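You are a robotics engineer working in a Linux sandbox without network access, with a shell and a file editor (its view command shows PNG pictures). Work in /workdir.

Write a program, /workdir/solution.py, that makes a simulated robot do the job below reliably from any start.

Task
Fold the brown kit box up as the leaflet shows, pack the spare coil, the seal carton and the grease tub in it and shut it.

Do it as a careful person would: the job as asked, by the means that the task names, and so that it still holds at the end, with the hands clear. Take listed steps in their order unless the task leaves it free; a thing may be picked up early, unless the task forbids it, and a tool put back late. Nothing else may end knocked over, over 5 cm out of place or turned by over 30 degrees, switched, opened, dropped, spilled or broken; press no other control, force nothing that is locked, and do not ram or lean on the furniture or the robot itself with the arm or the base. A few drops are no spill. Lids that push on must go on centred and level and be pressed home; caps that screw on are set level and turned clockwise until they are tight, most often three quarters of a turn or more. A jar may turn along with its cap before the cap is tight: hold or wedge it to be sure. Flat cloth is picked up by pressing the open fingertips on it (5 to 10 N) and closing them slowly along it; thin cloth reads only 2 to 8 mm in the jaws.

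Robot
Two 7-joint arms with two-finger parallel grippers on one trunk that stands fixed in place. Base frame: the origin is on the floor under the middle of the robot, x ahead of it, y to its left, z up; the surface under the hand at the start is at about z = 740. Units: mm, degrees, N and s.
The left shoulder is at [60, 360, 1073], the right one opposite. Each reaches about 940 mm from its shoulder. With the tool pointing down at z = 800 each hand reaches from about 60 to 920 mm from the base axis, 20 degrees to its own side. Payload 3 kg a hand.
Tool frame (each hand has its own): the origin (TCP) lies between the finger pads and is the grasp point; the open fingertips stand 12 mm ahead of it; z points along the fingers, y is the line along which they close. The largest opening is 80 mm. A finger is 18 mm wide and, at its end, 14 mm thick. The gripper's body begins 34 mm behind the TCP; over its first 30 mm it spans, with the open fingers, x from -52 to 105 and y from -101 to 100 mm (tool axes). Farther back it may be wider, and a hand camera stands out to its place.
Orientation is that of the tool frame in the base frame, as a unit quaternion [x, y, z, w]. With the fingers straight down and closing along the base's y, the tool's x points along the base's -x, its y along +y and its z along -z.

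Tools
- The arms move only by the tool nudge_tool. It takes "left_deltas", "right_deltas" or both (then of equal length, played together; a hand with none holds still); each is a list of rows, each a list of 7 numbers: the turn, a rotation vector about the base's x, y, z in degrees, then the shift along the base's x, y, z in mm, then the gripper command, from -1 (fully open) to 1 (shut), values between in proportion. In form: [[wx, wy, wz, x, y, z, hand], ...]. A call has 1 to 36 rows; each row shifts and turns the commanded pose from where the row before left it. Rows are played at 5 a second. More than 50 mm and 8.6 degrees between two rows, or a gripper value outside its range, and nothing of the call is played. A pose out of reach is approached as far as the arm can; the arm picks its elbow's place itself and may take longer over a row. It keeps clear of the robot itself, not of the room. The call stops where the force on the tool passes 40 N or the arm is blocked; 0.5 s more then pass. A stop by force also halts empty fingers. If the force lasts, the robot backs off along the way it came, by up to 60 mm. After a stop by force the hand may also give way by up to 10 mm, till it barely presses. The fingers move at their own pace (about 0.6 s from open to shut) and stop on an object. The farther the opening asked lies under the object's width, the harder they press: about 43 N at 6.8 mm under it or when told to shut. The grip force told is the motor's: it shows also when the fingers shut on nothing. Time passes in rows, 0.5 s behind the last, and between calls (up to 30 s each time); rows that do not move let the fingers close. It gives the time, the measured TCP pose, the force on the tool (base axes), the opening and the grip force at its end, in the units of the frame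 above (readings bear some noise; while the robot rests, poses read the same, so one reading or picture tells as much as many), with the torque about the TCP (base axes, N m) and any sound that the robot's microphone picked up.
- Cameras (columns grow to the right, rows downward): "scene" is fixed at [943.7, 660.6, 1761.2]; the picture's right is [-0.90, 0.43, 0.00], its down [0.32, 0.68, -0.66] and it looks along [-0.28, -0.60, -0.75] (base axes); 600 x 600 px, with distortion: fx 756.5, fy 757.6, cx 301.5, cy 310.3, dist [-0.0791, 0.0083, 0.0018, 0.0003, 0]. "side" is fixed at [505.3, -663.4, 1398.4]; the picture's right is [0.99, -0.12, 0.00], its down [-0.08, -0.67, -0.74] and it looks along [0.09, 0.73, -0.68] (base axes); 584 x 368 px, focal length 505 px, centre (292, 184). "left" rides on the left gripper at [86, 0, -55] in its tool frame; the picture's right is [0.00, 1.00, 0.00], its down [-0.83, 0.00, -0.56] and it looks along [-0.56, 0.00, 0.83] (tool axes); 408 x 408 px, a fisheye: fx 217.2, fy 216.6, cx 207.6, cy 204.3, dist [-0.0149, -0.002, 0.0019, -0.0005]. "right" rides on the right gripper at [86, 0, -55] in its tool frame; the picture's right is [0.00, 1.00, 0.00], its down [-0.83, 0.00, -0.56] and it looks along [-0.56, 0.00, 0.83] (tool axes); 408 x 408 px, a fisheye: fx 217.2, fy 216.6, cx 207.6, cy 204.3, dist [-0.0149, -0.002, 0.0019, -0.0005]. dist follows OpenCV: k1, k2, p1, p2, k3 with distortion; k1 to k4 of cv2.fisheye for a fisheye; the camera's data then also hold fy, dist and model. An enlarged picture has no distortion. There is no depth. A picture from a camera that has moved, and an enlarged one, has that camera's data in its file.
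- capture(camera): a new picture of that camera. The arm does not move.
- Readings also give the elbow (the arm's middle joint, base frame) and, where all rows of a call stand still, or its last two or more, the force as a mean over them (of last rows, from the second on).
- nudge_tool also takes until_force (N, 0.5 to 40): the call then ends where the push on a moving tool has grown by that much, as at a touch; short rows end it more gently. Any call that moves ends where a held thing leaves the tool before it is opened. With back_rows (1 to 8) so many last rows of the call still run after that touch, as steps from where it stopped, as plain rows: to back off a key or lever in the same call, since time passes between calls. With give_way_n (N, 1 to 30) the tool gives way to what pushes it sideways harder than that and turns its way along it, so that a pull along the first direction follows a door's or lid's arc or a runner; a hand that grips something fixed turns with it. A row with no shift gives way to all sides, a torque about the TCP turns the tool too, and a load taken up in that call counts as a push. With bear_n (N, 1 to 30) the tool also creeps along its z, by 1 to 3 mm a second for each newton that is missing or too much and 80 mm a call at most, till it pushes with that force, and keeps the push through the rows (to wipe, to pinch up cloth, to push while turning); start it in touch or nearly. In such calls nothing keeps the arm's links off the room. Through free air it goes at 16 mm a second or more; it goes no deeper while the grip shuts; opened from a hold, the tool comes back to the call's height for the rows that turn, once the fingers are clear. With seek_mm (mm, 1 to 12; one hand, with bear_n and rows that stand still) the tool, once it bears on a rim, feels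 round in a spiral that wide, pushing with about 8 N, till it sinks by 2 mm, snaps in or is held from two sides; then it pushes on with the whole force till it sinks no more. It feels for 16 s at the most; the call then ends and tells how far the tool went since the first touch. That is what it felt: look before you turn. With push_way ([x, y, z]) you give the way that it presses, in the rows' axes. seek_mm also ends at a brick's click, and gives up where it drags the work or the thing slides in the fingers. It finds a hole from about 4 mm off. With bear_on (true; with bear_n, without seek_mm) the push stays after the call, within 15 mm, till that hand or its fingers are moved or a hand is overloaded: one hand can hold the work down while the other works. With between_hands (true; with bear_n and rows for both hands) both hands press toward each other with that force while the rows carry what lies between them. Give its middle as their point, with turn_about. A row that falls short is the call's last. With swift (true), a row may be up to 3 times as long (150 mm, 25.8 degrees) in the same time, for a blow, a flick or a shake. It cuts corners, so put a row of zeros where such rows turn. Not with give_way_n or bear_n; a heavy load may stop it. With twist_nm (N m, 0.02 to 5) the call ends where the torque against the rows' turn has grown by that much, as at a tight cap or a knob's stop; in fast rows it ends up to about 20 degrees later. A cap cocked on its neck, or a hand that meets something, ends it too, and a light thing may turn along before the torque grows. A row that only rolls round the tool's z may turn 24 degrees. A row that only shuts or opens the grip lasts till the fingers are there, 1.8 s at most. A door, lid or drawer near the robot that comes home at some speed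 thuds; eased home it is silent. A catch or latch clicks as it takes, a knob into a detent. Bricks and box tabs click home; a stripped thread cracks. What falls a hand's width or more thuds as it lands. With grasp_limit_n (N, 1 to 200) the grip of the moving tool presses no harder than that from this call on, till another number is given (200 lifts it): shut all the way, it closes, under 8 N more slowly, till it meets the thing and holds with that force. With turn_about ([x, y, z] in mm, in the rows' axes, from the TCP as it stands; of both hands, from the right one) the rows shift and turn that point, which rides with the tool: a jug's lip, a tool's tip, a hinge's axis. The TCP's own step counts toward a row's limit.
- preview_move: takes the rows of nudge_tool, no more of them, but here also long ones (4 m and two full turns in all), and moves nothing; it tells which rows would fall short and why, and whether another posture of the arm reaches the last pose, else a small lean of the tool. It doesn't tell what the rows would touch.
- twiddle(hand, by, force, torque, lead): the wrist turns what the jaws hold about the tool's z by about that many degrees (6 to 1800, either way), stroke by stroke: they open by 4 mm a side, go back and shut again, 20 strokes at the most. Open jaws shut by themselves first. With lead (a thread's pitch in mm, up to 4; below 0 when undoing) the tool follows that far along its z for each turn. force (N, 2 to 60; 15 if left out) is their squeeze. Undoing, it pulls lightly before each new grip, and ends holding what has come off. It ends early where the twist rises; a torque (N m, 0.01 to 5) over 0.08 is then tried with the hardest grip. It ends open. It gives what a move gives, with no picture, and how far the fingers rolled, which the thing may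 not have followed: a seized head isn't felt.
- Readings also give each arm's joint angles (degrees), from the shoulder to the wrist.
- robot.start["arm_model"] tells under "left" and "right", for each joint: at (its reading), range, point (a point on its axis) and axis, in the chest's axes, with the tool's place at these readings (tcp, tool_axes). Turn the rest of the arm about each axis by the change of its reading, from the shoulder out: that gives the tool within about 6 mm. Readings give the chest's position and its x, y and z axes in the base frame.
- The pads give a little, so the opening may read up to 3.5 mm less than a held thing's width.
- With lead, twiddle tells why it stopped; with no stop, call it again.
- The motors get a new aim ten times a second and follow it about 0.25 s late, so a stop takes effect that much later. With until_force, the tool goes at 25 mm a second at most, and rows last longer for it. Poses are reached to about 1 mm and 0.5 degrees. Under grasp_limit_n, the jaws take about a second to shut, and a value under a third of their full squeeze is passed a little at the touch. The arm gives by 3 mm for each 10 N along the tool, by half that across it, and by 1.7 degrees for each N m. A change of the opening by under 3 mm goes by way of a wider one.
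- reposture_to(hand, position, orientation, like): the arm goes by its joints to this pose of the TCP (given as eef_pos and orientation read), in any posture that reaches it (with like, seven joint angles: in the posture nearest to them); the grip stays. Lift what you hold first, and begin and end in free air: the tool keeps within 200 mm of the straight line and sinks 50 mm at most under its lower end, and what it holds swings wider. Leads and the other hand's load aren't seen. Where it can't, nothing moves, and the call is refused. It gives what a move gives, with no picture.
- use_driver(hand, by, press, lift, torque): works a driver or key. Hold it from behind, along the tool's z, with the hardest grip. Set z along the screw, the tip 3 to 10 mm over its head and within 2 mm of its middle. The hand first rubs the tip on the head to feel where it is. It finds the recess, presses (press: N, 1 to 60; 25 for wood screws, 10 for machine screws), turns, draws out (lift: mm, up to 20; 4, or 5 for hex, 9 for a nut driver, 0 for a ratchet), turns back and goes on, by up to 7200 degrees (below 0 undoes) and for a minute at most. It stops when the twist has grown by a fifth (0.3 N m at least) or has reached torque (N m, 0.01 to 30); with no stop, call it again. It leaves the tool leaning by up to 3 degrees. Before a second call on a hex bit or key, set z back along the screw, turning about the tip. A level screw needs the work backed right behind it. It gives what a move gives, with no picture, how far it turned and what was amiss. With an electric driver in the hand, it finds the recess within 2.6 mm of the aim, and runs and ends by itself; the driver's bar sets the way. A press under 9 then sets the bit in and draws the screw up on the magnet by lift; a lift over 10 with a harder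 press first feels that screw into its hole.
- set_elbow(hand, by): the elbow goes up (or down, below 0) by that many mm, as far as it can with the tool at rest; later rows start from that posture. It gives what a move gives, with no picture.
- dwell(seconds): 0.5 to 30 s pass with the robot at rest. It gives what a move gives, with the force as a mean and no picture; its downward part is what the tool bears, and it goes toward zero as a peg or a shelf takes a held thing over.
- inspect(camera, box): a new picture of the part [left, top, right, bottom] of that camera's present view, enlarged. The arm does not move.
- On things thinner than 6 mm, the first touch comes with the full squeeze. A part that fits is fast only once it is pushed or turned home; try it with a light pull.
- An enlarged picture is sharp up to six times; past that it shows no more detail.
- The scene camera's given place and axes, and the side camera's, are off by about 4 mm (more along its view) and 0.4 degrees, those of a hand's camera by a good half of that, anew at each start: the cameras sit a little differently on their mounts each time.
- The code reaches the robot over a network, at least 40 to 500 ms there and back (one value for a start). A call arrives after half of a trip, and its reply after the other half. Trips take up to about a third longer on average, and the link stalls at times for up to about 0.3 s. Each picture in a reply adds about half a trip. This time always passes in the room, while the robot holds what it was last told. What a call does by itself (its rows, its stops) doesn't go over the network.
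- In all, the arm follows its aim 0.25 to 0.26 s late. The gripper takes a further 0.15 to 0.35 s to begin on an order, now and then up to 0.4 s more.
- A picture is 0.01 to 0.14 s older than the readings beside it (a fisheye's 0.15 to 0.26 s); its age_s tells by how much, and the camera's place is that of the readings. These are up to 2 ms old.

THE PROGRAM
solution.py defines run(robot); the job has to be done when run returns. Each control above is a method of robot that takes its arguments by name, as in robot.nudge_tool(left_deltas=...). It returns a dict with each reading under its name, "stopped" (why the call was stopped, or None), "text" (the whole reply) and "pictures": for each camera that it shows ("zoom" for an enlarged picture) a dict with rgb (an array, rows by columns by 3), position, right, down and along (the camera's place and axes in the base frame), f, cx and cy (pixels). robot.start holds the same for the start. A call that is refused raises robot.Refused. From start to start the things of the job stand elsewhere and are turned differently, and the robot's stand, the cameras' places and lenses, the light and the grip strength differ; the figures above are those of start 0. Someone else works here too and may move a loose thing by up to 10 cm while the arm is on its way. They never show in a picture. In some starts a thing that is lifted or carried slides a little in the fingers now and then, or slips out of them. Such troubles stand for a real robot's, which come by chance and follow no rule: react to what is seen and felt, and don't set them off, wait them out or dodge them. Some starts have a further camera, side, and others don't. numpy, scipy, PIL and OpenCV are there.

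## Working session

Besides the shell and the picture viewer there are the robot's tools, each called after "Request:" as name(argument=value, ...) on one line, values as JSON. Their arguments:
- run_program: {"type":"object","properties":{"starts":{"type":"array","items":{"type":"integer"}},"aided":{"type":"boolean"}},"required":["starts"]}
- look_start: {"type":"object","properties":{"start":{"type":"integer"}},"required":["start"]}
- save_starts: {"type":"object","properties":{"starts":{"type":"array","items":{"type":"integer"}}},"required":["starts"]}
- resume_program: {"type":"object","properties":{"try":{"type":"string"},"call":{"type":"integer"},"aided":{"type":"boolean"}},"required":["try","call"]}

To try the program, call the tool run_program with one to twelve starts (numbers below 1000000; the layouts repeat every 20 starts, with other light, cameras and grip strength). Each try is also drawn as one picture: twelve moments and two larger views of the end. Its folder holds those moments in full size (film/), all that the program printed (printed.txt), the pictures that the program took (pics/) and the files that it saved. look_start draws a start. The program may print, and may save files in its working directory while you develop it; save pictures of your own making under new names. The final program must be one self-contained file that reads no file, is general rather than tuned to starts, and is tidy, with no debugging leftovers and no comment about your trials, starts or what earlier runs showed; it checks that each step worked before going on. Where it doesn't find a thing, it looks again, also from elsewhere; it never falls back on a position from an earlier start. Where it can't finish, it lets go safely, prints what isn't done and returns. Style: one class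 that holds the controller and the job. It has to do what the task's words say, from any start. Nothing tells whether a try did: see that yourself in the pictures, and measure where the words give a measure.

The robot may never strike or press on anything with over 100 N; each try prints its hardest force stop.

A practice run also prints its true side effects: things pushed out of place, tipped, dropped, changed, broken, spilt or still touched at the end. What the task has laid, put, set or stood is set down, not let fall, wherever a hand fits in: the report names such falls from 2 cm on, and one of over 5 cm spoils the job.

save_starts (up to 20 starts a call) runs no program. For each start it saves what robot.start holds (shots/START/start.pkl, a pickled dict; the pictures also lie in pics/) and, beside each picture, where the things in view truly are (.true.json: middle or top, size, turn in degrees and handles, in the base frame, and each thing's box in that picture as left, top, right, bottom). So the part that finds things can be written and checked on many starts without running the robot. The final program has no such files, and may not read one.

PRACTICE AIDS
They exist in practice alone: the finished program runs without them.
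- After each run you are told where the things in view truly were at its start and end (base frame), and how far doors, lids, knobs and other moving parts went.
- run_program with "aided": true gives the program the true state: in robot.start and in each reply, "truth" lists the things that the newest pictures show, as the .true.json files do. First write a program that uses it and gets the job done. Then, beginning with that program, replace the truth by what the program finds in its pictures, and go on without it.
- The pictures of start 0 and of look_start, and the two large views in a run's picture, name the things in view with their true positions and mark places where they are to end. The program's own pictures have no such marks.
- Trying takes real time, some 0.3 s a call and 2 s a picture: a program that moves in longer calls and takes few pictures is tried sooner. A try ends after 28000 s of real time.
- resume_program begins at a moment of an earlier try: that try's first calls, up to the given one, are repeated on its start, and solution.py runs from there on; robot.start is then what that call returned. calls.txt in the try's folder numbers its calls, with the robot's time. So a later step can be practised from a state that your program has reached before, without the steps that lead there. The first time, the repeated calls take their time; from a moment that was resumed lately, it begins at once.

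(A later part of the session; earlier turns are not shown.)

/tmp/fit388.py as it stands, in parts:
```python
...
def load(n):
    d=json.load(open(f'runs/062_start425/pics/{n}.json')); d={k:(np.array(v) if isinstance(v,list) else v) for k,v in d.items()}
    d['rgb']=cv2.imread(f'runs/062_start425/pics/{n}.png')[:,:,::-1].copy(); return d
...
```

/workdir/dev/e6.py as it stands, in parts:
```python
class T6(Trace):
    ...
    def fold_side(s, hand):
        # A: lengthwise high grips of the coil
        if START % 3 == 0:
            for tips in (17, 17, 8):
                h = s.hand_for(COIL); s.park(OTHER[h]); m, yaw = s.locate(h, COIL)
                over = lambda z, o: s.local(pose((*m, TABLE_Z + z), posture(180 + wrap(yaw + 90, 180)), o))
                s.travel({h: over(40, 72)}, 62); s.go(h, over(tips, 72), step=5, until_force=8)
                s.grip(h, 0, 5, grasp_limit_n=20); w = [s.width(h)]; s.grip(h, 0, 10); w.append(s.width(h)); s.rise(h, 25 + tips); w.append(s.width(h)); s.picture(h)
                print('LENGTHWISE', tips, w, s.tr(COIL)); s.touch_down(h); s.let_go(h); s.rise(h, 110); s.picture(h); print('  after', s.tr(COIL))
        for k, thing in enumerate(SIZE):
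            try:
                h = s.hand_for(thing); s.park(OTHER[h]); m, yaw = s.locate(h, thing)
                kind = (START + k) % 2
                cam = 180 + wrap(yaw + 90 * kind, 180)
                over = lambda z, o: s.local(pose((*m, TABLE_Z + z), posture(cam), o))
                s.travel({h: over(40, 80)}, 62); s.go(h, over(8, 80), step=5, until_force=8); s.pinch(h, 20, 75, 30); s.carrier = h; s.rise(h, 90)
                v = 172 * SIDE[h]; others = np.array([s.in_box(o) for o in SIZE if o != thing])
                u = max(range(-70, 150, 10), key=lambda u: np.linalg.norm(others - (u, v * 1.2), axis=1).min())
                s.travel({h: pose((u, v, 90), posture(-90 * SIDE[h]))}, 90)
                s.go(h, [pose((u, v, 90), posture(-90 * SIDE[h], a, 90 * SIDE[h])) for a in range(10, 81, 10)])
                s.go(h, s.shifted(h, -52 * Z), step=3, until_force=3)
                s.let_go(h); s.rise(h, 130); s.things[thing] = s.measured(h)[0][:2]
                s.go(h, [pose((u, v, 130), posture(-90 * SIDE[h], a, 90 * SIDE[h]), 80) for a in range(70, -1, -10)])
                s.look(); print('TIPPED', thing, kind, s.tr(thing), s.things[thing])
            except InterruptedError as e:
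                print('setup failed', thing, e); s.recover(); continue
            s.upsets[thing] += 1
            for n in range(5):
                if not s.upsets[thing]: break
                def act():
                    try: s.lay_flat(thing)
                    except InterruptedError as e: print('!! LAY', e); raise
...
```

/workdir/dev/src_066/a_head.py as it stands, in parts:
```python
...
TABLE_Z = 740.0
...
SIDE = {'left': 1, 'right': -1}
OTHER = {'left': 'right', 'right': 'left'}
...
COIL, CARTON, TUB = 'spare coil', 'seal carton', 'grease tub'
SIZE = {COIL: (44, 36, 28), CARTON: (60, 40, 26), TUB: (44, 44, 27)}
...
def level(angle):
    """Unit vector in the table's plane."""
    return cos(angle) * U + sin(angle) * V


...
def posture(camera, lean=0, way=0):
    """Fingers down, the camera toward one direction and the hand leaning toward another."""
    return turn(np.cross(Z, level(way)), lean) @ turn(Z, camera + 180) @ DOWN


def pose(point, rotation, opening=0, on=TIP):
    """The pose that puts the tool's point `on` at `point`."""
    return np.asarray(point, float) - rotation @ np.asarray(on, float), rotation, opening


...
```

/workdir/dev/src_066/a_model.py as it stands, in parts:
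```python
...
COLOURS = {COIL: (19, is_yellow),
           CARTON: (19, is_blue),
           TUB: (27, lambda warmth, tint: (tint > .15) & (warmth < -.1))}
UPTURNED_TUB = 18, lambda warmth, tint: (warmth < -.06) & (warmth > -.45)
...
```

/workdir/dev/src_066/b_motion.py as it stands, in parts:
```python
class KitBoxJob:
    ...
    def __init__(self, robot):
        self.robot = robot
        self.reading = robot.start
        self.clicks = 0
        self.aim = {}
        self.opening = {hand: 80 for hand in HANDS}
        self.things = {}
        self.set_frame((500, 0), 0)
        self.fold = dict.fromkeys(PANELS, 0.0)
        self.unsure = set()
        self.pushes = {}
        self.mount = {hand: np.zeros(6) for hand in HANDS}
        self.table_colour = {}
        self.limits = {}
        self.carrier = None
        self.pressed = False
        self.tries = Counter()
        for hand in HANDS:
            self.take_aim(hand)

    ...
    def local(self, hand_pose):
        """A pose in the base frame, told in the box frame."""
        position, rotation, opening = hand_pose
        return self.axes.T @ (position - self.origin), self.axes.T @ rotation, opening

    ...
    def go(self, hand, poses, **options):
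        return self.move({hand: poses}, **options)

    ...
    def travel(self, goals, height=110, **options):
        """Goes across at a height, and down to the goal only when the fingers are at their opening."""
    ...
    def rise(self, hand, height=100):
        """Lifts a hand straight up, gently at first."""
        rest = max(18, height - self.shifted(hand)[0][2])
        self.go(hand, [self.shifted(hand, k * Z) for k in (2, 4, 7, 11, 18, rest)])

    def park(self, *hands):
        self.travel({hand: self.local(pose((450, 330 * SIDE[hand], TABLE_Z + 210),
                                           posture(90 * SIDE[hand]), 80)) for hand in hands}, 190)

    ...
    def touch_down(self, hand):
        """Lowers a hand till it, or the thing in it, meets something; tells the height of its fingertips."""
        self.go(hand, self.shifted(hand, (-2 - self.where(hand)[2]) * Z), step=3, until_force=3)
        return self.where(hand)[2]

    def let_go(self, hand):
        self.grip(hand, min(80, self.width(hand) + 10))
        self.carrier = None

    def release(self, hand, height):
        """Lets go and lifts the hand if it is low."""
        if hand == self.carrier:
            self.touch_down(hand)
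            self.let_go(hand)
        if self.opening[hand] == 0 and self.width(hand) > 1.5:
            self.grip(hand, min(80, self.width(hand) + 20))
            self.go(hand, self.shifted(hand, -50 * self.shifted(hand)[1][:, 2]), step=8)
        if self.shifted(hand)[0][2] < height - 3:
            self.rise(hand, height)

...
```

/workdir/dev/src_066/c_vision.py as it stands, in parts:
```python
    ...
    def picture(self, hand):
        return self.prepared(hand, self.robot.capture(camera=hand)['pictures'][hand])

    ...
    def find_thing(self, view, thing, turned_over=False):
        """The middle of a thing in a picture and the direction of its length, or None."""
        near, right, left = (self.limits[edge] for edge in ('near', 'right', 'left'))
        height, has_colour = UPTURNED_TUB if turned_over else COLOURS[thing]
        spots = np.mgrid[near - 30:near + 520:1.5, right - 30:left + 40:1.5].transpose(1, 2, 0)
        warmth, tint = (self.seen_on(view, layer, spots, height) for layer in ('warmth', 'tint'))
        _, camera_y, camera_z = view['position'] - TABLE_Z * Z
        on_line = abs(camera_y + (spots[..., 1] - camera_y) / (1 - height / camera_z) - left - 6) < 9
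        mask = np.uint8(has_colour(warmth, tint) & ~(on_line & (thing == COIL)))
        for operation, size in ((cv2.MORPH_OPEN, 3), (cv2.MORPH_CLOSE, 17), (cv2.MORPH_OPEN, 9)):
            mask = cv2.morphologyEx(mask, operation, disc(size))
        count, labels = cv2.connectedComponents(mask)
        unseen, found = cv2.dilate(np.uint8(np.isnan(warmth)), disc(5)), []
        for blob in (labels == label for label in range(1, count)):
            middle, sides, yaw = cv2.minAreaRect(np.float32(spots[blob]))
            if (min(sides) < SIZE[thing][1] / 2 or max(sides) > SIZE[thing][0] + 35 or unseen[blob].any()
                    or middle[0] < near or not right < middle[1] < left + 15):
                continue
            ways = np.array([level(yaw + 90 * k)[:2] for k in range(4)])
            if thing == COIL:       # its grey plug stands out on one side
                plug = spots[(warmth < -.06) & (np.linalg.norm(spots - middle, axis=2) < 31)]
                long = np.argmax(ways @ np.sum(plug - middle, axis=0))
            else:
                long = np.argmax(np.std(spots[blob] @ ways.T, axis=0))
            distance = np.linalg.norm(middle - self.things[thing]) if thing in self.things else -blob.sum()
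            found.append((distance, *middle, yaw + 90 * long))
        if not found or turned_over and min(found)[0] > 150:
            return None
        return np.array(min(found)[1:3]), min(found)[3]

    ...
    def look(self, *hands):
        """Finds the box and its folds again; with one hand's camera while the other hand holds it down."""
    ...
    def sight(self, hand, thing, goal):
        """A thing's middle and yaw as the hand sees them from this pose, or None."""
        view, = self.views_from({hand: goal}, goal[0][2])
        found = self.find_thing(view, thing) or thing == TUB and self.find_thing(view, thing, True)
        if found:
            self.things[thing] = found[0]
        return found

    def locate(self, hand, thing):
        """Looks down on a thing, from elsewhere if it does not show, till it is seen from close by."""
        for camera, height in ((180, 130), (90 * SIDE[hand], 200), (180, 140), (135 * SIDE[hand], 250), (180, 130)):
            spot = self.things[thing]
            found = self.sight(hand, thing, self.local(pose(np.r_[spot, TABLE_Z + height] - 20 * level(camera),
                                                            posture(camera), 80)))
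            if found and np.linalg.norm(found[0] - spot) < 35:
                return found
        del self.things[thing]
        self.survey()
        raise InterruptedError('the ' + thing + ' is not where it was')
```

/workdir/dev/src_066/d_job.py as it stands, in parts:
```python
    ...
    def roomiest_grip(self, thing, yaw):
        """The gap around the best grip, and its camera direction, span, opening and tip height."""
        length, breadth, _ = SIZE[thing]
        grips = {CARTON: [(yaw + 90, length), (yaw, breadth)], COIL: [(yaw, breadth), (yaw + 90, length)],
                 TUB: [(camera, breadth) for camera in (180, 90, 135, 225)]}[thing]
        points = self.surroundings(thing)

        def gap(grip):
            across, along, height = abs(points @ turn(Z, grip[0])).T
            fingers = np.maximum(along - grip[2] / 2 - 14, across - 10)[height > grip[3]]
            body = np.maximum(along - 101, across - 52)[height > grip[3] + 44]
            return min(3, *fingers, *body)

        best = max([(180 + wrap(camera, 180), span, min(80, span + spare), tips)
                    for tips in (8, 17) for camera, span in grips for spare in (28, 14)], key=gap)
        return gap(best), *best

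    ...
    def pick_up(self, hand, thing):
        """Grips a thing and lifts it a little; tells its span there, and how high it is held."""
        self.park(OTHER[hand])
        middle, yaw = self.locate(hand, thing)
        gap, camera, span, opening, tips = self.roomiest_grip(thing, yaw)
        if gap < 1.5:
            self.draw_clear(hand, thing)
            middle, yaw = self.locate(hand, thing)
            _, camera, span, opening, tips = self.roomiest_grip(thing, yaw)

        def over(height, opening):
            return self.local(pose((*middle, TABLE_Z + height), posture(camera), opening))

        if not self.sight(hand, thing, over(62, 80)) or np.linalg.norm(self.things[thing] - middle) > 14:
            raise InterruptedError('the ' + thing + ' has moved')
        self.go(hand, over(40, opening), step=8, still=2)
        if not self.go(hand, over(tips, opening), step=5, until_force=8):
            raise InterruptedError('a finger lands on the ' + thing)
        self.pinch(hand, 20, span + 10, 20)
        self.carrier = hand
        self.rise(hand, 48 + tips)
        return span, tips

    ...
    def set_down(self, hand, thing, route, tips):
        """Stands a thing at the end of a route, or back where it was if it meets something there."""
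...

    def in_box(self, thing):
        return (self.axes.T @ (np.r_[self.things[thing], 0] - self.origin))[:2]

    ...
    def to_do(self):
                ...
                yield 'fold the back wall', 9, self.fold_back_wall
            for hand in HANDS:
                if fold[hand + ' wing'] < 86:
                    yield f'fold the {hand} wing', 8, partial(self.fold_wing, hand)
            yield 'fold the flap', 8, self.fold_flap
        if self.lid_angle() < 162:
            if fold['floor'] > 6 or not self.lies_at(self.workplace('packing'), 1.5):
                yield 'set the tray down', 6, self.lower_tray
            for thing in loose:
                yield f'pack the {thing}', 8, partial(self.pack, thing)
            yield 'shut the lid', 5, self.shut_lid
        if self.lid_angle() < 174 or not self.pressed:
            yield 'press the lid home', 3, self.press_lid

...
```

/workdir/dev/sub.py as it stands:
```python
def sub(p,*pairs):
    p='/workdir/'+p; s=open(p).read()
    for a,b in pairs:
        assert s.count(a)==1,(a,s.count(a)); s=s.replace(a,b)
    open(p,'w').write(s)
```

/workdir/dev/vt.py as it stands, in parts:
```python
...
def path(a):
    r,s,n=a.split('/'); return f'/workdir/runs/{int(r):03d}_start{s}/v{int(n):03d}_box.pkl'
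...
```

```bash
cd /workdir && diff -r src dev/src_066 && python3 - <<'E'
import sys
sys.path.insert(0,'dev')
from sub import sub
sub('src/b_motion.py',
("""        self.things = {}
""","""        self.things = {}
        self.upsets = Counter()     # how often the handling of each thing has been broken off
        self.fallen = {}            # the height of a thing that stands on its side or end
"""))
sub('src/c_vision.py',
("""        height, has_colour = UPTURNED_TUB if turned_over else COLOURS[thing]
""","""        height, has_colour = UPTURNED_TUB if turned_over else COLOURS[thing]
        if thing in self.fallen:
            height = .7 * self.fallen[thing]
"""),
("""            if thing == COIL:       # its grey plug stands out on one side
""","""            if thing == COIL and thing not in self.fallen:      # its grey plug stands out on one side
"""),
("""        for camera, height in ((180, 130), (90 * SIDE[hand], 200), (180, 140), (135 * SIDE[hand], 250), (180, 130)):
            spot = self.things[thing]
            found = self.sight(hand, thing, self.local(pose(np.r_[spot, TABLE_Z + height] - 20 * level(camera),
""","""        back = 86 if thing in self.fallen else 20       # from right above, the sides of a tall thing do not show
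        for camera, height in ((180, 130), (90 * SIDE[hand], 200), (180, 140), (135 * SIDE[hand], 250), (180, 130)):
            spot = self.things[thing]
            found = self.sight(hand, thing, self.local(pose(np.r_[spot, TABLE_Z + height] - back * level(camera),
"""))
sub('src/d_job.py',
("""                 TUB: [(camera, breadth) for camera in (180, 90, 135, 225)]}[thing]
""","""                 TUB: [(camera, breadth) for camera in (180, 90, 135, 225)]}[CARTON if thing in self.fallen else thing]
        heights = [self.fallen[thing] - 25] if thing in self.fallen else (8, 17)
"""),
("for tips in (8, 17) for camera","for tips in heights for camera"),
("""        self.go(hand, over(40, opening), step=8, still=2)
""","""        self.upsets[thing] += 1
        self.go(hand, over(40, opening), step=8, still=2)
"""),
("""        self.let_go(hand)
        self.rise(hand, 110)

    def hand_for""","""        self.let_go(hand)
        self.rise(hand, 110)
        self.upsets[thing] -= 1

    def hand_for"""),
("""    def in_box(self, thing):
""","""    def lay_flat(self, thing):
        \"\"\"Feels how tall a thing stands that was upset. One on its side or end is tipped back beside the box.\"\"\"
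        hand = self.hand_for(thing)
        self.park(OTHER[hand])
        middle, _ = self.locate(hand, thing)
        self.travel({hand: self.local(pose((*middle, TABLE_Z + 75), posture(180)))}, 75)
        height = self.touch_down(hand)
        self.rise(hand, 110)
        if height < 34:
            self.upsets[thing] = 0
            return
        self.fallen[thing] = height
        try:
            _, tips = self.pick_up(hand, thing)
        finally:
            self.fallen.clear()
        side, others = SIDE[hand], np.array([self.in_box(other) for other in SIZE.keys() - {thing}])
        u = max(range(60, -71, -10), key=lambda u: np.linalg.norm(others - (u, 215 * side), axis=1).min())
        self.set_down(hand, thing, [pose((u, 165 * side, 52 + tips), posture(-90 * side, lean, 90 * side))
                                    for lean in (0, 45)], tips)

    def in_box(self, thing):
"""),
("""            for thing in loose:
                yield f'pack the {thing}'""","""            for thing in +self.upsets:
                if self.tries[name := f'lay the {thing} flat'] < 8:
                    yield name, 8, partial(self.lay_flat, thing)
            for thing in loose:
                yield f'pack the {thing}'"""))
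s=open('dev/e6.py').read()
a=s.index("        # A:"); b=s.index("        for k, thing")
s=s[:a]+s[b:]
s=s.replace("v = 172 * SIDE[h]","v = 30 * SIDE[h]").replace("u = max(range(-70, 150, 10), key=lambda u: np.linalg.norm(others - (u, v * 1.2), axis=1).min())","u = 50")
s=s.replace("range(10, 81, 10)","range(10, 71, 10)").replace("range(70, -1, -10)","range(60, -1, -10)").replace("-52 * Z","-60 * Z")
s=s.replace("s.look(); print('TIPPED'","s.look(); s.picture(h); print('TIPPED'")
open('dev/e6.py','w').write(s)
E
dev/build.sh dev/e6.py && echo built
```

```text
built
```

Request:
run_program(starts=[501,502,504,507], aided=true)

```text
start 501: the program ran to its end; ended at 708 s after 313 calls; force stops 0; side effects: none; picture: runs/068_start501/film.png
truly, at the start (base frame, mm): brown kit box middle [390.0, -89.0, 741.0], turned -114.0 degrees; spare coil middle [427.0, 166.0, 754.0], turned -111.0 degrees; brown kit box inside top [391.0, -90.0, 743.0], turned -114.0 degrees; seal carton middle [531.0, 97.0, 753.0], turned -155.0 degrees; grease tub middle [425.0, -312.0, 754.0], turned 148.0 degrees; sprue bush middle [528.0, 257.0, 761.0], turned -90.0 degrees; lifting eye middle [588.0, 257.0, 773.0], turned -90.0 degrees; locating ring middle [438.0, 252.0, 745.0], turned 90.0 degrees; brown kit box lid flap middle [624.0, -195.0, 741.0], turned to 0.0 degrees (shut 90.0, open 0.0); brown kit box right lid wing middle [514.0, -248.0, 741.0], turned to 0.0 degrees (shut 90.0, open 0.0); guide pillar middle [528.0, 317.0, 761.0], turned -90.0 degrees; return spring middle [588.0, 317.0, 769.0], turned -90.0 degrees; brown kit box lid middle [550.0, -162.0, 741.0], turned to -0.0 degrees (shut 90.0, open 0.0); pin holder middle [558.0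, 317.0, 754.0], turned -90.0 degrees; brown kit box left side middle [432.0, 5.0, 741.0], turned to 0.0 degrees (shut 90.0, open 0.0); core insert middle [438.0, 315.0, 751.0], turned -90.0 degrees
truly, at the end (base frame, mm): brown kit box middle [436.0, -57.0, 741.0], turned -92.0 degrees; spare coil middle [380.0, 148.0, 754.0], turned -180.0 degrees; brown kit box inside top [438.0, -57.0, 743.0], turned -92.0 degrees; seal carton middle [499.0, 154.0, 753.0], turned 0.0 degrees; grease tub middle [492.0, -273.0, 761.0], turned -89.0 degrees; sprue bush middle [528.0, 257.0, 761.0], turned -90.0 degrees; guide pillar middle [528.0, 317.0, 761.0], turned -90.0 degrees; lifting eye middle [588.0, 257.0, 773.0], turned -90.0 degrees; return spring middle [588.0, 317.0, 769.0], turned -90.0 degrees; core insert middle [438.0, 315.0, 751.0], turned -90.0 degrees; locating ring middle [438.0, 252.0, 745.0], turned 90.0 degrees; guide pillar middle [528.0, 377.0, 761.0], turned -90.0 degrees; pin holder middle [558.0, 317.0, 754.0], turned -90.0 degrees; return spring middle [588.0, 377.0, 769.0], turned -90.0 degrees; core insert middle [438.0, 377.0, 751.0], turned -90.0 degrees; spacer block middle [343.0, 307.0, 757.0], turned -90.0 degrees
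truly, parts that move: brown kit box lid flap turns from 90 (shut) to 0 (open) degrees: 0 at the start, 0 to 0 on the way, -0 at the end; brown kit box right lid wing turns from 90 (shut) to 0 (open) degrees: 0 at the start, 0 to 0 on the way, 0 at the end; brown kit box lid turns from 90 (shut) to 0 (open) degrees: -0 at the start, -0 to -0 on the way, -0 at the end; brown kit box left side turns from 90 (shut) to 0 (open) degrees: 0 at the start, 0 to 0.1 on the way, 0.1 at the end; brown kit box right back ear turns from 90 (shut) to 0 (open) degrees: 0 at the start, 0 to 0.2 on the way, 0.2 at the end; brown kit box back wall turns from 90 (shut) to 0 (open) degrees: -0 at the start, -0 to -0 on the way, 0 at the end; brown kit box right side turns from 90 (shut) to 0 (open) degrees: 0 at the start, 0 to 0.1 on the way, 0.1 at the end; brown kit box left back ear turns from 90 (shut) to 0 (open) degrees: 0 at the start, 0 to 0.2 on the way, 0.2 at the end

start 502: the program ran to its end; ended at 517 s after 235 calls; force stops 0; side effects: none; picture: runs/068_start502/film.png
truly, at the start (base frame, mm): brown kit box middle [473.0, -91.0, 741.0], turned -87.0 degrees; spare coil middle [474.0, 64.0, 754.0], turned 155.0 degrees; brown kit box inside top [475.0, -91.0, 743.0], turned -87.0 degrees; seal carton middle [621.0, 98.0, 753.0], turned 0.0 degrees; grease tub middle [370.0, -325.0, 754.0], turned 88.0 degrees; lifting eye middle [588.0, 307.0, 773.0], turned -90.0 degrees; brown kit box right back ear middle [568.0, -189.0, 741.0], turned to 0.0 degrees (shut 90.0, open 0.0); sprue bush middle [528.0, 307.0, 761.0], turned -90.0 degrees; brown kit box right side middle [478.0, -194.0, 741.0], turned to 0.0 degrees (shut 90.0, open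 0.0); brown kit box right lid wing middle [656.0, -175.0, 741.0], turned to 0.0 degrees (shut 90.0, open 0.0); return spring middle [588.0, 367.0, 769.0], turned -90.0 degrees; brown kit box left lid wing middle [647.0, 11.0, 741.0], turned to 0.0 degrees (shut 90.0, open 0.0); guide pillar middle [528.0, 367.0, 761.0], turned -90.0 degrees; pin holder middle [558.0, 367.0, 754.0], turned -90.0 degrees; return spring middle [588.0, 427.0, 769.0], turned -90.0 degrees; brown kit box left back ear middle [558.0, 16.0, 741.0], turned to 0.0 degrees (shut 90.0, open 0.0)
truly, at the end (base frame, mm): brown kit box middle [437.0, -10.0, 741.0], turned -90.0 degrees; spare coil middle [477.0, 210.0, 754.0], turned -167.0 degrees; brown kit box inside top [438.0, -10.0, 743.0], turned -90.0 degrees; seal carton middle [364.0, 203.0, 753.0], turned 0.0 degrees; grease tub middle [493.0, -226.0, 753.0], turned -79.0 degrees; sprue bush middle [528.0, 307.0, 761.0], turned -90.0 degrees; lifting eye middle [588.0, 307.0, 773.0], turned -90.0 degrees; guide pillar middle [528.0, 367.0, 761.0], turned -90.0 degrees; locating ring middle [438.0, 302.0, 745.0], turned 90.0 degrees; core insert middle [438.0, 365.0, 751.0], turned -90.0 degrees; return spring middle [588.0, 367.0, 769.0], turned -90.0 degrees; pin holder middle [558.0, 367.0, 754.0], turned -90.0 degrees; guide pillar middle [528.0, 427.0, 761.0], turned -90.0 degrees; spacer block middle [343.0, 357.0, 757.0], turned -90.0 degrees; return spring middle [588.0, 427.0, 769.0], turned -90.0 degrees; core insert middle [438.0, 427.0, 751.0], turned -90.0 degrees
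truly, parts that move: brown kit box right back ear turns from 90 (shut) to 0 (open) degrees: 0 at the start, 0 to 0.2 on the way, 0.2 at the end; brown kit box right side turns from 90 (shut) to 0 (open) degrees: 0 at the start, 0 to 0.1 on the way, 0.1 at the end; brown kit box right lid wing turns from 90 (shut) to 0 (open) degrees: 0 at the start, 0 to 0 on the way, 0 at the end; brown kit box left lid wing turns from 90 (shut) to 0 (open) degrees: 0 at the start, 0 to 0 on the way, 0 at the end; brown kit box left back ear turns from 90 (shut) to 0 (open) degrees: 0 at the start, 0 to 0.2 on the way, 0.2 at the end; brown kit box right front ear turns from 90 (shut) to 0 (open) degrees: -0 at the start, -0 to 0.1 on the way, 0.1 at the end; brown kit box back wall turns from 90 (shut) to 0 (open) degrees: -0 at the start, -0 to -0 on the way, 0 at the end; brown kit box front wall turns from 90 (shut) to 0 (open) degrees: -0 at the start, -0 to 0.1 on the way, 0.1 at the end

start 504: the program ran to its end; ended at 564 s after 246 calls; force stops 0; side effects: none; picture: runs/068_start504/film.png
truly, at the start (base frame, mm): brown kit box middle [573.0, 26.0, 741.0], turned -104.0 degrees; spare coil middle [573.0, 183.0, 754.0], turned 147.0 degrees; brown kit box inside top [575.0, 26.0, 743.0], turned -104.0 degrees; seal carton middle [719.0, 180.0, 753.0], turned -41.0 degrees; grease tub middle [629.0, -245.0, 754.0], turned 106.0 degrees; lifting eye middle [688.0, 357.0, 773.0], turned -90.0 degrees; sprue bush middle [628.0, 357.0, 761.0], turned -90.0 degrees; return spring middle [688.0, 417.0, 769.0], turned -90.0 degrees; guide pillar middle [628.0, 417.0, 761.0], turned -90.0 degrees; brown kit box left side middle [598.0,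 127.0, 741.0], turned to 0.0 degrees (shut 90.0, open 0.0); locating ring middle [538.0, 352.0, 745.0], turned 90.0 degrees; pin holder middle [658.0, 417.0, 754.0], turned -90.0 degrees; brown kit box left back ear middle [685.0, 105.0, 741.0], turned to 0.0 degrees (shut 90.0, open 0.0); brown kit box left front ear middle [508.0, 149.0, 741.0], turned to -0.0 degrees (shut 90.0, open 0.0); core insert middle [538.0, 415.0, 751.0], turned -90.0 degrees; return spring middle [688.0, 477.0, 769.0], turned -90.0 degrees
truly, at the end (base frame, mm): brown kit box middle [504.0, 1.0, 741.0], turned -87.0 degrees; spare coil middle [524.0, -209.0, 754.0], turned 1.0 degrees; brown kit box inside top [506.0, 1.0, 743.0], turned -87.0 degrees; seal carton middle [424.0, 211.0, 753.0], turned 180.0 degrees; grease tub middle [414.0, -214.0, 753.0], turned -76.0 degrees; locating ring middle [538.0, 352.0, 745.0], turned 90.0 degrees; spacer block middle [443.0, 407.0, 757.0], turned -90.0 degrees; sprue bush middle [628.0, 357.0, 761.0], turned -90.0 degrees; core insert middle [538.0, 415.0, 751.0], turned -90.0 degrees; guide pillar middle [628.0, 417.0, 761.0], turned -90.0 degrees; brown kit box left side middle [499.0, 104.0, 742.0], turned to 0.0 degrees (shut 90.0, open 0.0); spacer block middle [443.0, 477.0, 757.0], turned -90.0 degrees; brown kit box right side middle [509.0, -102.0, 742.0], turned to 0.1 degrees (shut 90.0, open 0.0); lifting eye middle [688.0, 357.0, 773.0], turned -90.0 degrees; brown kit box right front ear middle [416.0, -107.0, 742.0], turned to 0.1 degrees (shut 90.0, open 0.0); brown kit box left front ear middle [406.0, 99.0, 742.0], turned to 0.1 degrees (shut 90.0, open 0.0)
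truly, parts that move: brown kit box left side turns from 90 (shut) to 0 (open) degrees: 0 at the start, 0 to 0 on the way, 0 at the end; brown kit box left back ear turns from 90 (shut) to 0 (open) degrees: 0 at the start, 0 to 0.2 on the way, 0.2 at the end; brown kit box left front ear turns from 90 (shut) to 0 (open) degrees: -0 at the start, -0 to 0.1 on the way, 0.1 at the end; brown kit box inner wall turns from 90 (shut) to 0 (open) degrees: 0 at the start, 0 to 0 on the way, -0 at the end; brown kit box wall top turns from 90 (shut) to 0 (open) degrees: -0 at the start, -0 to -0 on the way, -0 at the end; brown kit box right side turns from 90 (shut) to 0 (open) degrees: 0 at the start, 0 to 0.1 on the way, 0.1 at the end; brown kit box front wall turns from 90 (shut) to 0 (open) degrees: -0 at the start, -0 to -0 on the way, 0 at the end; brown kit box right front ear turns from 90 (shut) to 0 (open) degrees: -0 at the start, -0 to 0.1 on the way, 0.1 at the end

start 507: the program ran to its end; ended at 566 s after 251 calls; force stops 0; side effects: none; picture: runs/068_start507/film.png
truly, at the start (base frame, mm): brown kit box middle [469.0, 36.0, 741.0], turned -83.0 degrees; spare coil middle [591.0, 187.0, 754.0], turned -26.0 degrees; brown kit box inside top [471.0, 36.0, 743.0], turned -83.0 degrees; seal carton middle [377.0, 203.0, 753.0], turned -110.0 degrees; grease tub middle [458.0, -159.0, 754.0], turned 169.0 degrees; sprue bush middle [528.0, 307.0, 761.0], turned -90.0 degrees; locating ring middle [438.0, 302.0, 745.0], turned 90.0 degrees; core insert middle [438.0, 365.0, 751.0], turned -90.0 degrees; guide pillar middle [528.0, 367.0, 761.0], turned -90.0 degrees; lifting eye middle [588.0, 307.0, 773.0], turned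 -90.0 degrees; spacer block middle [343.0, 357.0, 757.0], turned -90.0 degrees; return spring middle [588.0, 367.0, 769.0], turned -90.0 degrees; core insert middle [438.0, 427.0, 751.0], turned -90.0 degrees; pin holder middle [558.0, 367.0, 754.0], turned -90.0 degrees; guide pillar middle [528.0, 427.0, 761.0], turned -90.0 degrees; brown kit box left side middle [456.0, 138.0, 741.0], turned to 0.0 degrees (shut 90.0, open 0.0)
truly, at the end (base frame, mm): brown kit box middle [436.0, -10.0, 741.0], turned -90.0 degrees; spare coil middle [498.0, 196.0, 754.0], turned 180.0 degrees; brown kit box inside top [438.0, -10.0, 743.0], turned -90.0 degrees; seal carton middle [368.0, 204.0, 753.0], turned -179.0 degrees; grease tub middle [418.0, -225.0, 753.0], turned -124.0 degrees; sprue bush middle [528.0, 307.0, 761.0], turned -90.0 degrees; lifting eye middle [588.0, 307.0, 773.0], turned -90.0 degrees; guide pillar middle [528.0, 367.0, 761.0], turned -90.0 degrees; locating ring middle [438.0, 302.0, 745.0], turned 90.0 degrees; core insert middle [438.0, 365.0, 751.0], turned -90.0 degrees; return spring middle [588.0, 367.0, 769.0], turned -90.0 degrees; pin holder middle [558.0, 367.0, 754.0], turned -90.0 degrees; guide pillar middle [528.0, 427.0, 761.0], turned -90.0 degrees; spacer block middle [343.0, 357.0, 757.0], turned -90.0 degrees; return spring middle [588.0, 427.0, 769.0], turned -90.0 degrees; core insert middle [438.0, 427.0, 751.0], turned -90.0 degrees
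truly, parts that move: brown kit box left side turns from 90 (shut) to 0 (open) degrees: 0 at the start, 0 to 0.1 on the way, 0.1 at the end; brown kit box left back ear turns from 90 (shut) to 0 (open) degrees: 0 at the start, 0 to 0.2 on the way, 0.2 at the end; brown kit box right side turns from 90 (shut) to 0 (open) degrees: 0 at the start, 0 to 0.1 on the way, 0.1 at the end; brown kit box left front ear turns from 90 (shut) to 0 (open) degrees: -0 at the start, -0 to 0.1 on the way, 0.1 at the end; brown kit box right front ear turns from 90 (shut) to 0 (open) degrees: -0 at the start, -0 to 0.1 on the way, 0.1 at the end; brown kit box left lid wing turns from 90 (shut) to 0 (open) degrees: 0 at the start, 0 to 0 on the way, 0 at the end; brown kit box lid turns from 90 (shut) to 0 (open) degrees: -0 at the start, -0 to -0 on the way, -0 at the end; brown kit box back wall turns from 90 (shut) to 0 (open) degrees: -0 at the start, -0 to -0 on the way, 0 at the end
```

```bash
cd /workdir && for d in runs/068_*; do echo "== $d"; sed -n '/mounts/,$p' $d/log.txt | grep -v " n2 \|~g" | sed 's/array//g' | cut -c1-170; done
```

```text
== runs/068_start501
mounts [ 1.2 -3.7 -3.5  0.1 -0.1  0.2] [ 0.8 -1.7 -0.1 -0.  -0.2  0.2] {'near': np.float64(250.0), 'right': np.float64(-426.0), 'left': np.float64(198.0)}
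92 ## fold the right side @435,-57,-2 sw-0,1 | | d-0,0,0 
100    v7 spare coil False (([423.1, 170. ]), 339) ([427.0, 166.0, 754.0], -111.0, 0)
TIPPED spare coil 1 (([487., -14., 761.]), 9, 90) [483.8 -19.8]
144    v9 spare coil False (([486.2, -12. ]), 360) ([487.0, -14.0, 761.0], 9.0, 90)
!! touch 39.4 0.0
156    v10 spare coil False (([482.5, -13.5]), 180) ([487.0, -14.0, 761.0], 9.0, 90)
160    v11 spare coil False (([484. , -13.5]), 90) ([487.0, -14.0, 761.0], 9.0, 90)
touch 19.7 43.9
LAID spare coil 0 (([370., 128., 754.]), 89, 0) 1
203    v13 spare coil False (([372.2, 129. ]), 180) ([370.0, 128.0, 754.0], 89.0, 0)
!! touch 28.3 0.0
LAID spare coil 1 (([370., 128., 754.]), 89, 0) 0
225    v15 spare coil False (([376., 129.]), 180) ([370.0, 128.0, 754.0], 89.0, 0)
226    v16 spare coil False (([372.2, 128.2]), 180) ([370.0, 128.0, 754.0], 89.0, 0)
touch 8.0 36.1
reset left [44. -8.] 2
267    v18 seal carton False (([540.2, 153.8]), 360) ([540.0, 152.0, 753.0], 0.0, 0)
TIPPED seal carton 0 (([486., -12., 773.]), -171, 90) [488.5 -34.5]
312    v20 seal carton False (([498.2,  -6. ]), 180) ([486.0, -12.0, 773.0], -171.0, 90)
!! touch 63.1 0.0
322    v21 seal carton False (([484., -12.]), 180) ([486.0, -12.0, 773.0], -173.0, 90)
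326    v22 seal carton False (([487. , -14.2]), 90) ([486.0, -12.0, 773.0], -173.0, 90)
!! touch 34.5 39.4
LAID seal carton 0 (([502., 118., 753.]), -92, 0) 1
369    v24 seal carton False (([502.3, 119.5]), 267) ([502.0, 118.0, 753.0], -92.0, 0)
!! touch 26.2 0.0
LAID seal carton 1 (([503., 118., 753.]), -92, 0) 0
392    v26 seal carton False (([502.5, 119.3]), 88) ([503.0, 118.0, 753.0], -92.0, 0)
394    v27 seal carton False (([502. , 119.2]), 270) ([503.0, 118.0, 753.0], -92.0, 0)
touch 8.9 58.8
430    v29 grease tub False (([ 425.1, -311.6]), 135) ([425.0, -312.0, 754.0], 148.0, 0)
TIPPED grease tub 1 (([ 488., -103.,  765.]), 0, 85) [ 488.5 -116.2]
476    v31 grease tub False None ([488.0, -103.0, 765.0], 0.0, 85)
476    v32 grease tub True (([491.5, -99.8]), 180) ([488.0, -103.0, 765.0], 0.0, 85)
!! touch 46.8 0.0
488    v33 grease tub False None ([485.0, -102.0, 764.0], 0.0, 85)
488    v34 grease tub True (([ 484.8, -100.5]), 0) ([485.0, -102.0, 764.0], 0.0, 85)
492    v35 grease tub False None ([485.0, -102.0, 764.0], 0.0, 85)
492    v36 grease tub True None ([485.0, -102.0, 764.0], 0.0, 85)
!! LAY the grease tub has moved
reset left [126.  24.] 2
reset right [ 79. -15.] -3
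LAID grease tub 0 (([ 485., -102.,  764.]), 0, 85) 1
516    v38 grease tub False None ([485.0, -102.0, 764.0], 0.0, 85)
516    v39 grease tub True (([488.5, -99. ]), 180) ([485.0, -102.0, 764.0], 0.0, 85)
!! touch 47.0 0.0
525    v40 grease tub False None ([485.0, -102.0, 764.0], 0.0, 85)
525    v41 grease tub True (([ 484.8, -100.5]), 180) ([485.0, -102.0, 764.0], 0.0, 85)
530    v42 grease tub False None ([485.0, -102.0, 764.0], 0.0, 85)
530    v43 grease tub True None ([485.0, -102.0, 764.0], 0.0, 85)
!! LAY the grease tub has moved
reset left [25.  5.] 1
reset right [12. -2.] -3
LAID grease tub 1 (([ 485., -102.,  764.]), 0, 85) 1
553    v45 grease tub False None ([485.0, -102.0, 764.0], 0.0, 85)
553    v46 grease tub True (([488.5, -99. ]), 180) ([485.0, -102.0, 764.0], 0.0, 85)
!! touch 46.6 0.0
563    v47 grease tub False None ([485.0, -102.0, 764.0], 0.0, 85)
563    v48 grease tub True (([ 484.8, -100.5]), 0) ([485.0, -102.0, 764.0], 0.0, 85)
567    v49 grease tub False None ([485.0, -102.0, 764.0], 0.0, 85)
567    v50 grease tub True None ([485.0, -102.0, 764.0], 0.0, 85)
!! LAY the grease tub has moved
reset left [27.  5.] 1
reset right [15. -2.] -3
LAID grease tub 2 (([ 485., -102.,  764.]), 0, 85) 1
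591    v52 grease tub False None ([485.0, -102.0, 764.0], 0.0, 85)
591    v53 grease tub True (([488.5, -99. ]), 180) ([485.0, -102.0, 764.0], 0.0, 85)
!! touch 46.7 0.0
600    v54 grease tub False None ([485.0, -102.0, 764.0], 0.0, 85)
600    v55 grease tub True (([ 484. , -100.5]), 0) ([485.0, -102.0, 764.0], 0.0, 85)
604    v56 grease tub False None ([485.0, -102.0, 764.0], 0.0, 85)
604    v57 grease tub True None ([485.0, -102.0, 764.0], 0.0, 85)
!! LAY the grease tub has moved
reset left [29.  5.] 1
reset right [13. -2.] -3
LAID grease tub 3 (([ 485., -102.,  764.]), 0, 85) 1
628    v59 grease tub False None ([485.0, -102.0, 764.0], 0.0, 85)
628    v60 grease tub True (([488.5, -99. ]), 180) ([485.0, -102.0, 764.0], 0.0, 85)
!! touch 47.0 0.2
637    v61 grease tub False None ([485.0, -102.0, 764.0], 0.0, 85)
637    v62 grease tub True (([ 484.8, -100.5]), 180) ([485.0, -102.0, 764.0], 0.0, 85)
642    v63 grease tub False None ([485.0, -102.0, 764.0], 0.0, 85)
642    v64 grease tub True None ([485.0, -102.0, 764.0], 0.0, 85)
!! LAY the grease tub has moved
reset left [29.  5.] 2
reset right [12. -2.] -3
LAID grease tub 4 (([ 485., -102.,  764.]), 0, 85) 1
666    v66 grease tub False None ([485.0, -102.0, 764.0], 0.0, 85)
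666    v67 grease tub True (([488.5, -99. ]), 180) ([485.0, -102.0, 764.0], 0.0, 85)
668    v68 grease tub False None ([485.0, -102.0, 764.0], 0.0, 85)
668    v69 grease tub True (([ 496.8, -102. ]), 180) ([485.0, -102.0, 764.0], 0.0, 85)
touch 5.7 26.9
reset right [36.  7.] -3
reset left [0. 0.] 1
reset right [10. -3.] -3
The job is not done. Could not fold the right side, nor do what follows it: enough.
708 END | | d-0,0,0 
== runs/068_start502
mounts [ 2.   0.4 -3.   0.3 -0.2 -0.2] [-1.1 -0.3 -0.6  0.1  0.2 -0.2] {'near': np.float64(254.0), 'right': np.float64(-386.0), 'left': np.float64(250.0)}
124 ## fold the right side @435,-10,0 sw-1,0 | | d1,-0,-0 
132    v10 spare coil False (([473. , 205.8]), 270) ([474.0, 202.0, 754.0], 180.0, 0)
TIPPED spare coil 0 (([476., 210., 754.]), -167, 0) [475.4 215.5]
178    v12 spare coil False (([475.3, 213.9]), 281) ([476.0, 210.0, 754.0], -167.0, 0)
!! touch 28.4 0.1
LAID spare coil 0 (([477., 210., 754.]), -167, 0) 0
199    v14 seal carton False (([624.5, 202.8]), 180) ([624.0, 201.0, 753.0], 180.0, 0)
TIPPED seal carton 1 (([485.,  34., 763.]), 1, 90) [485.   27.2]
245    v16 seal carton False (([490.2,  35.5]), 0) ([485.0, 34.0, 763.0], 1.0, 90)
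!! touch 43.3 0.0
255    v17 seal carton False (([484.2,  35.5]), 180) ([485.0, 34.0, 763.0], 1.0, 90)
259    v18 seal carton False (([485.5,  34.3]), 2) ([485.0, 34.0, 763.0], 1.0, 90)
touch 20.8 58.9
reset left [60. 11.] -3
LAID seal carton 0 (([364., 176., 753.]), -179, 0) 1
303    v20 seal carton False (([363.5, 176.5]), 180) ([364.0, 176.0, 753.0], -179.0, 0)
!! touch 26.2 0.0
LAID seal carton 1 (([364., 176., 753.]), -179, 0) 0
324    v22 seal carton False (([363.5, 176.5]), 180) ([364.0, 176.0, 753.0], -179.0, 0)
328    v23 seal carton False (([363.5, 175.8]), 180) ([364.0, 176.0, 753.0], -179.0, 0)
touch 8.5 58.6
364    v25 grease tub False (([ 370.2, -326. ]), 180) ([370.0, -325.0, 754.0], 88.0, 0)
TIPPED grease tub 0 (([488., -44., 764.]), 0, 85) [488.  -57.5]
406    v27 grease tub False None ([488.0, -44.0, 764.0], 0.0, 85)
406    v28 grease tub True (([491.8, -41. ]), 0) ([488.0, -44.0, 764.0], 0.0, 85)
!! touch 47.1 0.1
417    v29 grease tub False None ([488.0, -43.0, 764.0], 0.0, 85)
417    v30 grease tub True (([487.2, -41. ]), 0) ([488.0, -43.0, 764.0], 0.0, 85)
420    v31 grease tub False None ([488.0, -43.0, 764.0], 0.0, 85)
420    v32 grease tub True (([487.2, -50.8]), 180) ([488.0, -43.0, 764.0], 0.0, 85)
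!! touch 23.3 42.5
LAID grease tub 0 (([ 496., -188.,  753.]), 10, 180) 1
457    v34 grease tub False None ([496.0, -188.0, 753.0], 10.0, 180)
457    v35 grease tub True (([ 495.5, -189.5]), 180) ([496.0, -188.0, 753.0], 10.0, 180)
!! touch 27.0 0.0
LAID grease tub 1 (([ 497., -188.,  753.]), 10, 180) 0
479    v37 grease tub False None ([497.0, -188.0, 753.0], 10.0, 180)
479    v38 grease tub True (([ 497. , -189.9]), 41) ([497.0, -188.0, 753.0], 10.0, 180)
481    v39 grease tub False None ([497.0, -188.0, 753.0], 10.0, 180)
481    v40 grease tub True (([ 500. , -191.2]), 228) ([497.0, -188.0, 753.0], 10.0, 180)
touch 7.7 42.4
reset right [222.  45.] -3
reset left [18.  4.] -3
reset right [13. -3.] -3
The job is not done. Could not fold the right side, nor do what follows it: enough.
517 END | | d1,-0,-0 
== runs/068_start504
mounts [ 1.5  1.7  0.6 -0.1 -0.2 -0.1] [-2.1 -1.7  1.2 -0.   0.2 -0. ] {'near': np.float64(354.0), 'right': np.float64(-338.0), 'left': np.float64(302.0)}
123 ## fold the right side @504,1,3 sw-0,1 | | d-0,0,0 
131    v10 spare coil False (([573.8, 224.5]), 270) ([574.0, 220.0, 754.0], -180.0, 0)
TIPPED spare coil 0 (([553.,  16., 757.]), 3, 0) [552.8  10.8]
179    v12 spare coil False (([554.2,  10.8]), 90) ([553.0, 16.0, 757.0], 3.0, 0)
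!! touch 31.2 0.2
LAID spare coil 0 (([553.,  16., 757.]), 3, 0) 0
199    v14 spare coil False (([555. ,  10.8]), 90) ([553.0, 16.0, 757.0], 3.0, 0)
203    v15 spare coil False (([552.8,  13. ]), 90) ([553.0, 16.0, 757.0], 3.0, 0)
touch 6.2 36.0
236    v17 seal carton False (([694.5, 214. ]), 360) ([695.0, 214.0, 753.0], 0.0, 0)
TIPPED seal carton 1 (([551.,  46., 763.]), -177, 90) [551.5  38. ]
284    v19 seal carton False (([556.5,  47.5]), 180) ([551.0, 46.0, 763.0], -177.0, 90)
!! touch 43.1 0.1
293    v20 seal carton False (([549.8,  46.8]), 180) ([551.0, 46.0, 763.0], -177.0, 90)
297    v21 seal carton False (([552.8,  46. ]), 180) ([551.0, 46.0, 763.0], -177.0, 90)
!! touch 21.3 59.7
LAID seal carton 0 (([426., 176., 753.]), 0, 0) 1
339    v23 seal carton False (([425.2, 176.5]), 180) ([426.0, 176.0, 753.0], 0.0, 0)
!! touch 26.3 0.2
LAID seal carton 1 (([425., 177., 753.]), 0, 0) 0
364    v25 seal carton False (([425.2, 177.2]), 180) ([425.0, 177.0, 753.0], 0.0, 0)
368    v26 seal carton False (([426., 178.]), 180) ([425.0, 177.0, 753.0], 0.0, 0)
touch 7.7 59.0
406    v28 grease tub False (([ 629.2, -246.5]), 180) ([629.0, -245.0, 754.0], 106.0, 0)
TIPPED grease tub 0 (([558., -44., 765.]), 5, 85) [559.9 -58.6]
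449    v30 grease tub False None ([558.0, -44.0, 765.0], 5.0, 85)
449    v31 grease tub True (([561.2, -43.1]), 4) ([558.0, -44.0, 765.0], 5.0, 85)
!! touch 46.9 0.0
458    v32 grease tub False None ([559.0, -44.0, 764.0], 5.0, 85)
458    v33 grease tub True (([558.8, -44.8]), 180) ([559.0, -44.0, 764.0], 5.0, 85)
462    v34 grease tub False None ([559.0, -44.0, 764.0], 5.0, 85)
462    v35 grease tub True (([557.8, -53.4]), 4) ([559.0, -44.0, 764.0], 5.0, 85)
!! touch 21.7 42.6
LAID grease tub 0 (([ 452., -187.,  753.]), 16, 180) 1
500    v37 grease tub False None ([452.0, -187.0, 753.0], 16.0, 180)
500    v38 grease tub True (([ 451.5, -189.5]), 180) ([452.0, -187.0, 753.0], 16.0, 180)
!! touch 27.4 0.0
LAID grease tub 1 (([ 452., -187.,  753.]), 16, 180) 0
524    v40 grease tub False None ([452.0, -187.0, 753.0], 16.0, 180)
524    v41 grease tub True (([ 451.7, -189.5]), 14) ([452.0, -187.0, 753.0], 16.0, 180)
525    v42 grease tub False None ([452.0, -187.0, 753.0], 16.0, 180)
525    v43 grease tub True (([ 453.2, -191. ]), 203) ([452.0, -187.0, 753.0], 16.0, 180)
touch 7.2 42.5
reset left [24. -4.] -2
reset right [32.  7.] -3
The job is not done. Could not fold the right side, nor do what follows it: enough.
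564 END | | d-0,1,0 
== runs/068_start507
mounts [ 2.4  1.9 -0.7  0.4 -0.4 -0. ] [-1.8 -1.  -3.8 -0.   0.3  0. ] {'near': np.float64(258.0), 'right': np.float64(-386.0), 'left': np.float64(250.0)}
125 ## fold the right side @435,-10,0 sw-1,3 | | d1,-0,-0 
133    v10 spare coil False (([486.8, 217.8]), 90) ([487.0, 221.0, 754.0], -1.0, 0)
TIPPED spare coil 1 (([488., 169., 754.]), 22, 0) [493.5 164. ]
177    v12 spare coil False (([489.4, 164.5]), 112) ([488.0, 169.0, 754.0], 22.0, 0)
!! touch 28.2 0.1
LAID spare coil 0 (([488., 169., 754.]), 22, 0) 0
199    v14 spare coil False (([490.3, 163.8]), 112) ([488.0, 169.0, 754.0], 22.0, 0)
203    v15 spare coil False (([489.4, 169.2]), 111) ([488.0, 169.0, 754.0], 22.0, 0)
touch 8.2 35.8
reset left [ 55. -10.] -3
243    v17 seal carton False (([377.3, 204.9]), 251) ([377.0, 203.0, 753.0], -110.0, 0)
TIPPED seal carton 0 (([485.,  36., 773.]), 10, 90) [486.8  16.8]
286    v19 seal carton False (([495.8,  41.5]), 180) ([485.0, 36.0, 773.0], 10.0, 90)
!! touch 63.4 0.1
297    v20 seal carton False (([483.8,  36.2]), 180) ([485.0, 36.0, 773.0], 9.0, 90)
301    v21 seal carton False (([486. ,  34.8]), 90) ([485.0, 36.0, 773.0], 9.0, 90)
!! touch 34.4 39.3
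reset left [69. 13.] -3
LAID seal carton 0 (([363., 170., 753.]), 91, 0) 1
346    v23 seal carton False (([363. , 170.5]), 270) ([363.0, 170.0, 753.0], 91.0, 0)
!! touch 26.3 0.0
LAID seal carton 1 (([364., 170., 753.]), 91, 0) 0
369    v25 seal carton False (([363. , 170.5]), 90) ([364.0, 170.0, 753.0], 91.0, 0)
371    v26 seal carton False (([361.5, 169.8]), 90) ([364.0, 170.0, 753.0], 91.0, 0)
touch 7.4 58.7
406    v28 grease tub False (([ 456.4, -227.4]), 45) ([457.0, -225.0, 754.0], 79.0, 0)
TIPPED grease tub 1 (([486., -54., 765.]), 4, 85) [486.4 -68.4]
450    v30 grease tub False None ([486.0, -54.0, 765.0], 4.0, 85)
450    v31 grease tub True (([489., -53.]), 180) ([486.0, -54.0, 765.0], 4.0, 85)
!! touch 47.0 0.0
461    v32 grease tub False None ([486.0, -54.0, 764.0], 4.0, 85)
461    v33 grease tub True (([486. , -54.5]), 180) ([486.0, -54.0, 764.0], 4.0, 85)
465    v34 grease tub False None ([486.0, -54.0, 764.0], 4.0, 85)
465    v35 grease tub True (([483. , -61.2]), 180) ([486.0, -54.0, 764.0], 4.0, 85)
!! touch 22.4 42.9
LAID grease tub 0 (([ 416., -191.,  753.]), -33, 180) 1
504    v37 grease tub False None ([416.0, -191.0, 753.0], -33.0, 180)
504    v38 grease tub True (([ 415.5, -194. ]), 180) ([416.0, -191.0, 753.0], -33.0, 180)
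!! touch 27.2 0.2
reset right [41.  8.] -3
LAID grease tub 1 (([ 416., -191.,  753.]), -33, 180) 0
528    v40 grease tub False None ([416.0, -191.0, 753.0], -33.0, 180)
528    v41 grease tub True (([ 415.5, -193.2]), 180) ([416.0, -191.0, 753.0], -33.0, 180)
530    v42 grease tub False None ([416.0, -191.0, 753.0], -33.0, 180)
530    v43 grease tub True (([ 415.5, -194. ]), 360) ([416.0, -191.0, 753.0], -33.0, 180)
touch 8.1 42.3
reset left [20.  4.] -3
reset right [32.  6.] -3
The job is not done. Could not fold the right side, nor do what follows it: enough.
566 END | | d1,1,-0 
```

```bash
cd /workdir && diff -r dev/src_066 src | head -80; python3 - <<'E'
import pickle, cv2, numpy as np
ims=[]
for d,n in (('501',32),('501',34),('501',36),('502',32)):
    p=pickle.load(open(f'runs/068_start{d}/v{n:03d}_thing.pkl','rb'))['pics'][0]
    im=np.ascontiguousarray(p['rgb'][:,:,::-1]); cv2.putText(im,f'{d} v{n}',(5,18),0,.6,(0,255,255),2); ims.append(im)
cv2.imwrite('/tmp/m.png',np.hstack(ims))
E
```

```text
diff -r dev/src_066/b_motion.py src/b_motion.py
11a12,13
>         self.upsets = Counter()     # how often the handling of each thing has been broken off
>         self.fallen = {}            # the height of a thing that stands on its side or end
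diff -r dev/src_066/c_vision.py src/c_vision.py
181a182,183
>         if thing in self.fallen:
>             height = .7 * self.fallen[thing]
197c199
<             if thing == COIL:       # its grey plug stands out on one side
---
>             if thing == COIL and thing not in self.fallen:      # its grey plug stands out on one side
275a278
>         back = 86 if thing in self.fallen else 20       # from right above, the sides of a tall thing do not show
278c281
<             found = self.sight(hand, thing, self.local(pose(np.r_[spot, TABLE_Z + height] - 20 * level(camera),
---
>             found = self.sight(hand, thing, self.local(pose(np.r_[spot, TABLE_Z + height] - back * level(camera),
diff -r dev/src_066/d_job.py src/d_job.py
322c322,323
<                  TUB: [(camera, breadth) for camera in (180, 90, 135, 225)]}[thing]
---
>                  TUB: [(camera, breadth) for camera in (180, 90, 135, 225)]}[CARTON if thing in self.fallen else thing]
>         heights = [self.fallen[thing] - 25] if thing in self.fallen else (8, 17)
332c333
<                     for tips in (8, 17) for camera, span in grips for spare in (28, 14)], key=gap)
---
>                     for tips in heights for camera, span in grips for spare in (28, 14)], key=gap)
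365a367
>         self.upsets[thing] += 1
390a393
>         self.upsets[thing] -= 1
427a431,451
>     def lay_flat(self, thing):
>         """Feels how tall a thing stands that was upset. One on its side or end is tipped back beside the box."""
>         hand = self.hand_for(thing)
>         self.park(OTHER[hand])
>         middle, _ = self.locate(hand, thing)
>         self.travel({hand: self.local(pose((*middle, TABLE_Z + 75), posture(180)))}, 75)
>         height = self.touch_down(hand)
>         self.rise(hand, 110)
>         if height < 34:
>             self.upsets[thing] = 0
>             return
>         self.fallen[thing] = height
>         try:
>             _, tips = self.pick_up(hand, thing)
>         finally:
>             self.fallen.clear()
>         side, others = SIDE[hand], np.array([self.in_box(other) for other in SIZE.keys() - {thing}])
>         u = max(range(60, -71, -10), key=lambda u: np.linalg.norm(others - (u, 215 * side), axis=1).min())
>         self.set_down(hand, thing, [pose((u, 165 * side, 52 + tips), posture(-90 * side, lean, 90 * side))
>                                     for lean in (0, 45)], tips)
> 
580a605,607
>             for thing in +self.upsets:
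>                 if self.tries[name := f'lay the {thing} flat'] < 8:
>                     yield name, 8, partial(self.lay_flat, thing)
```

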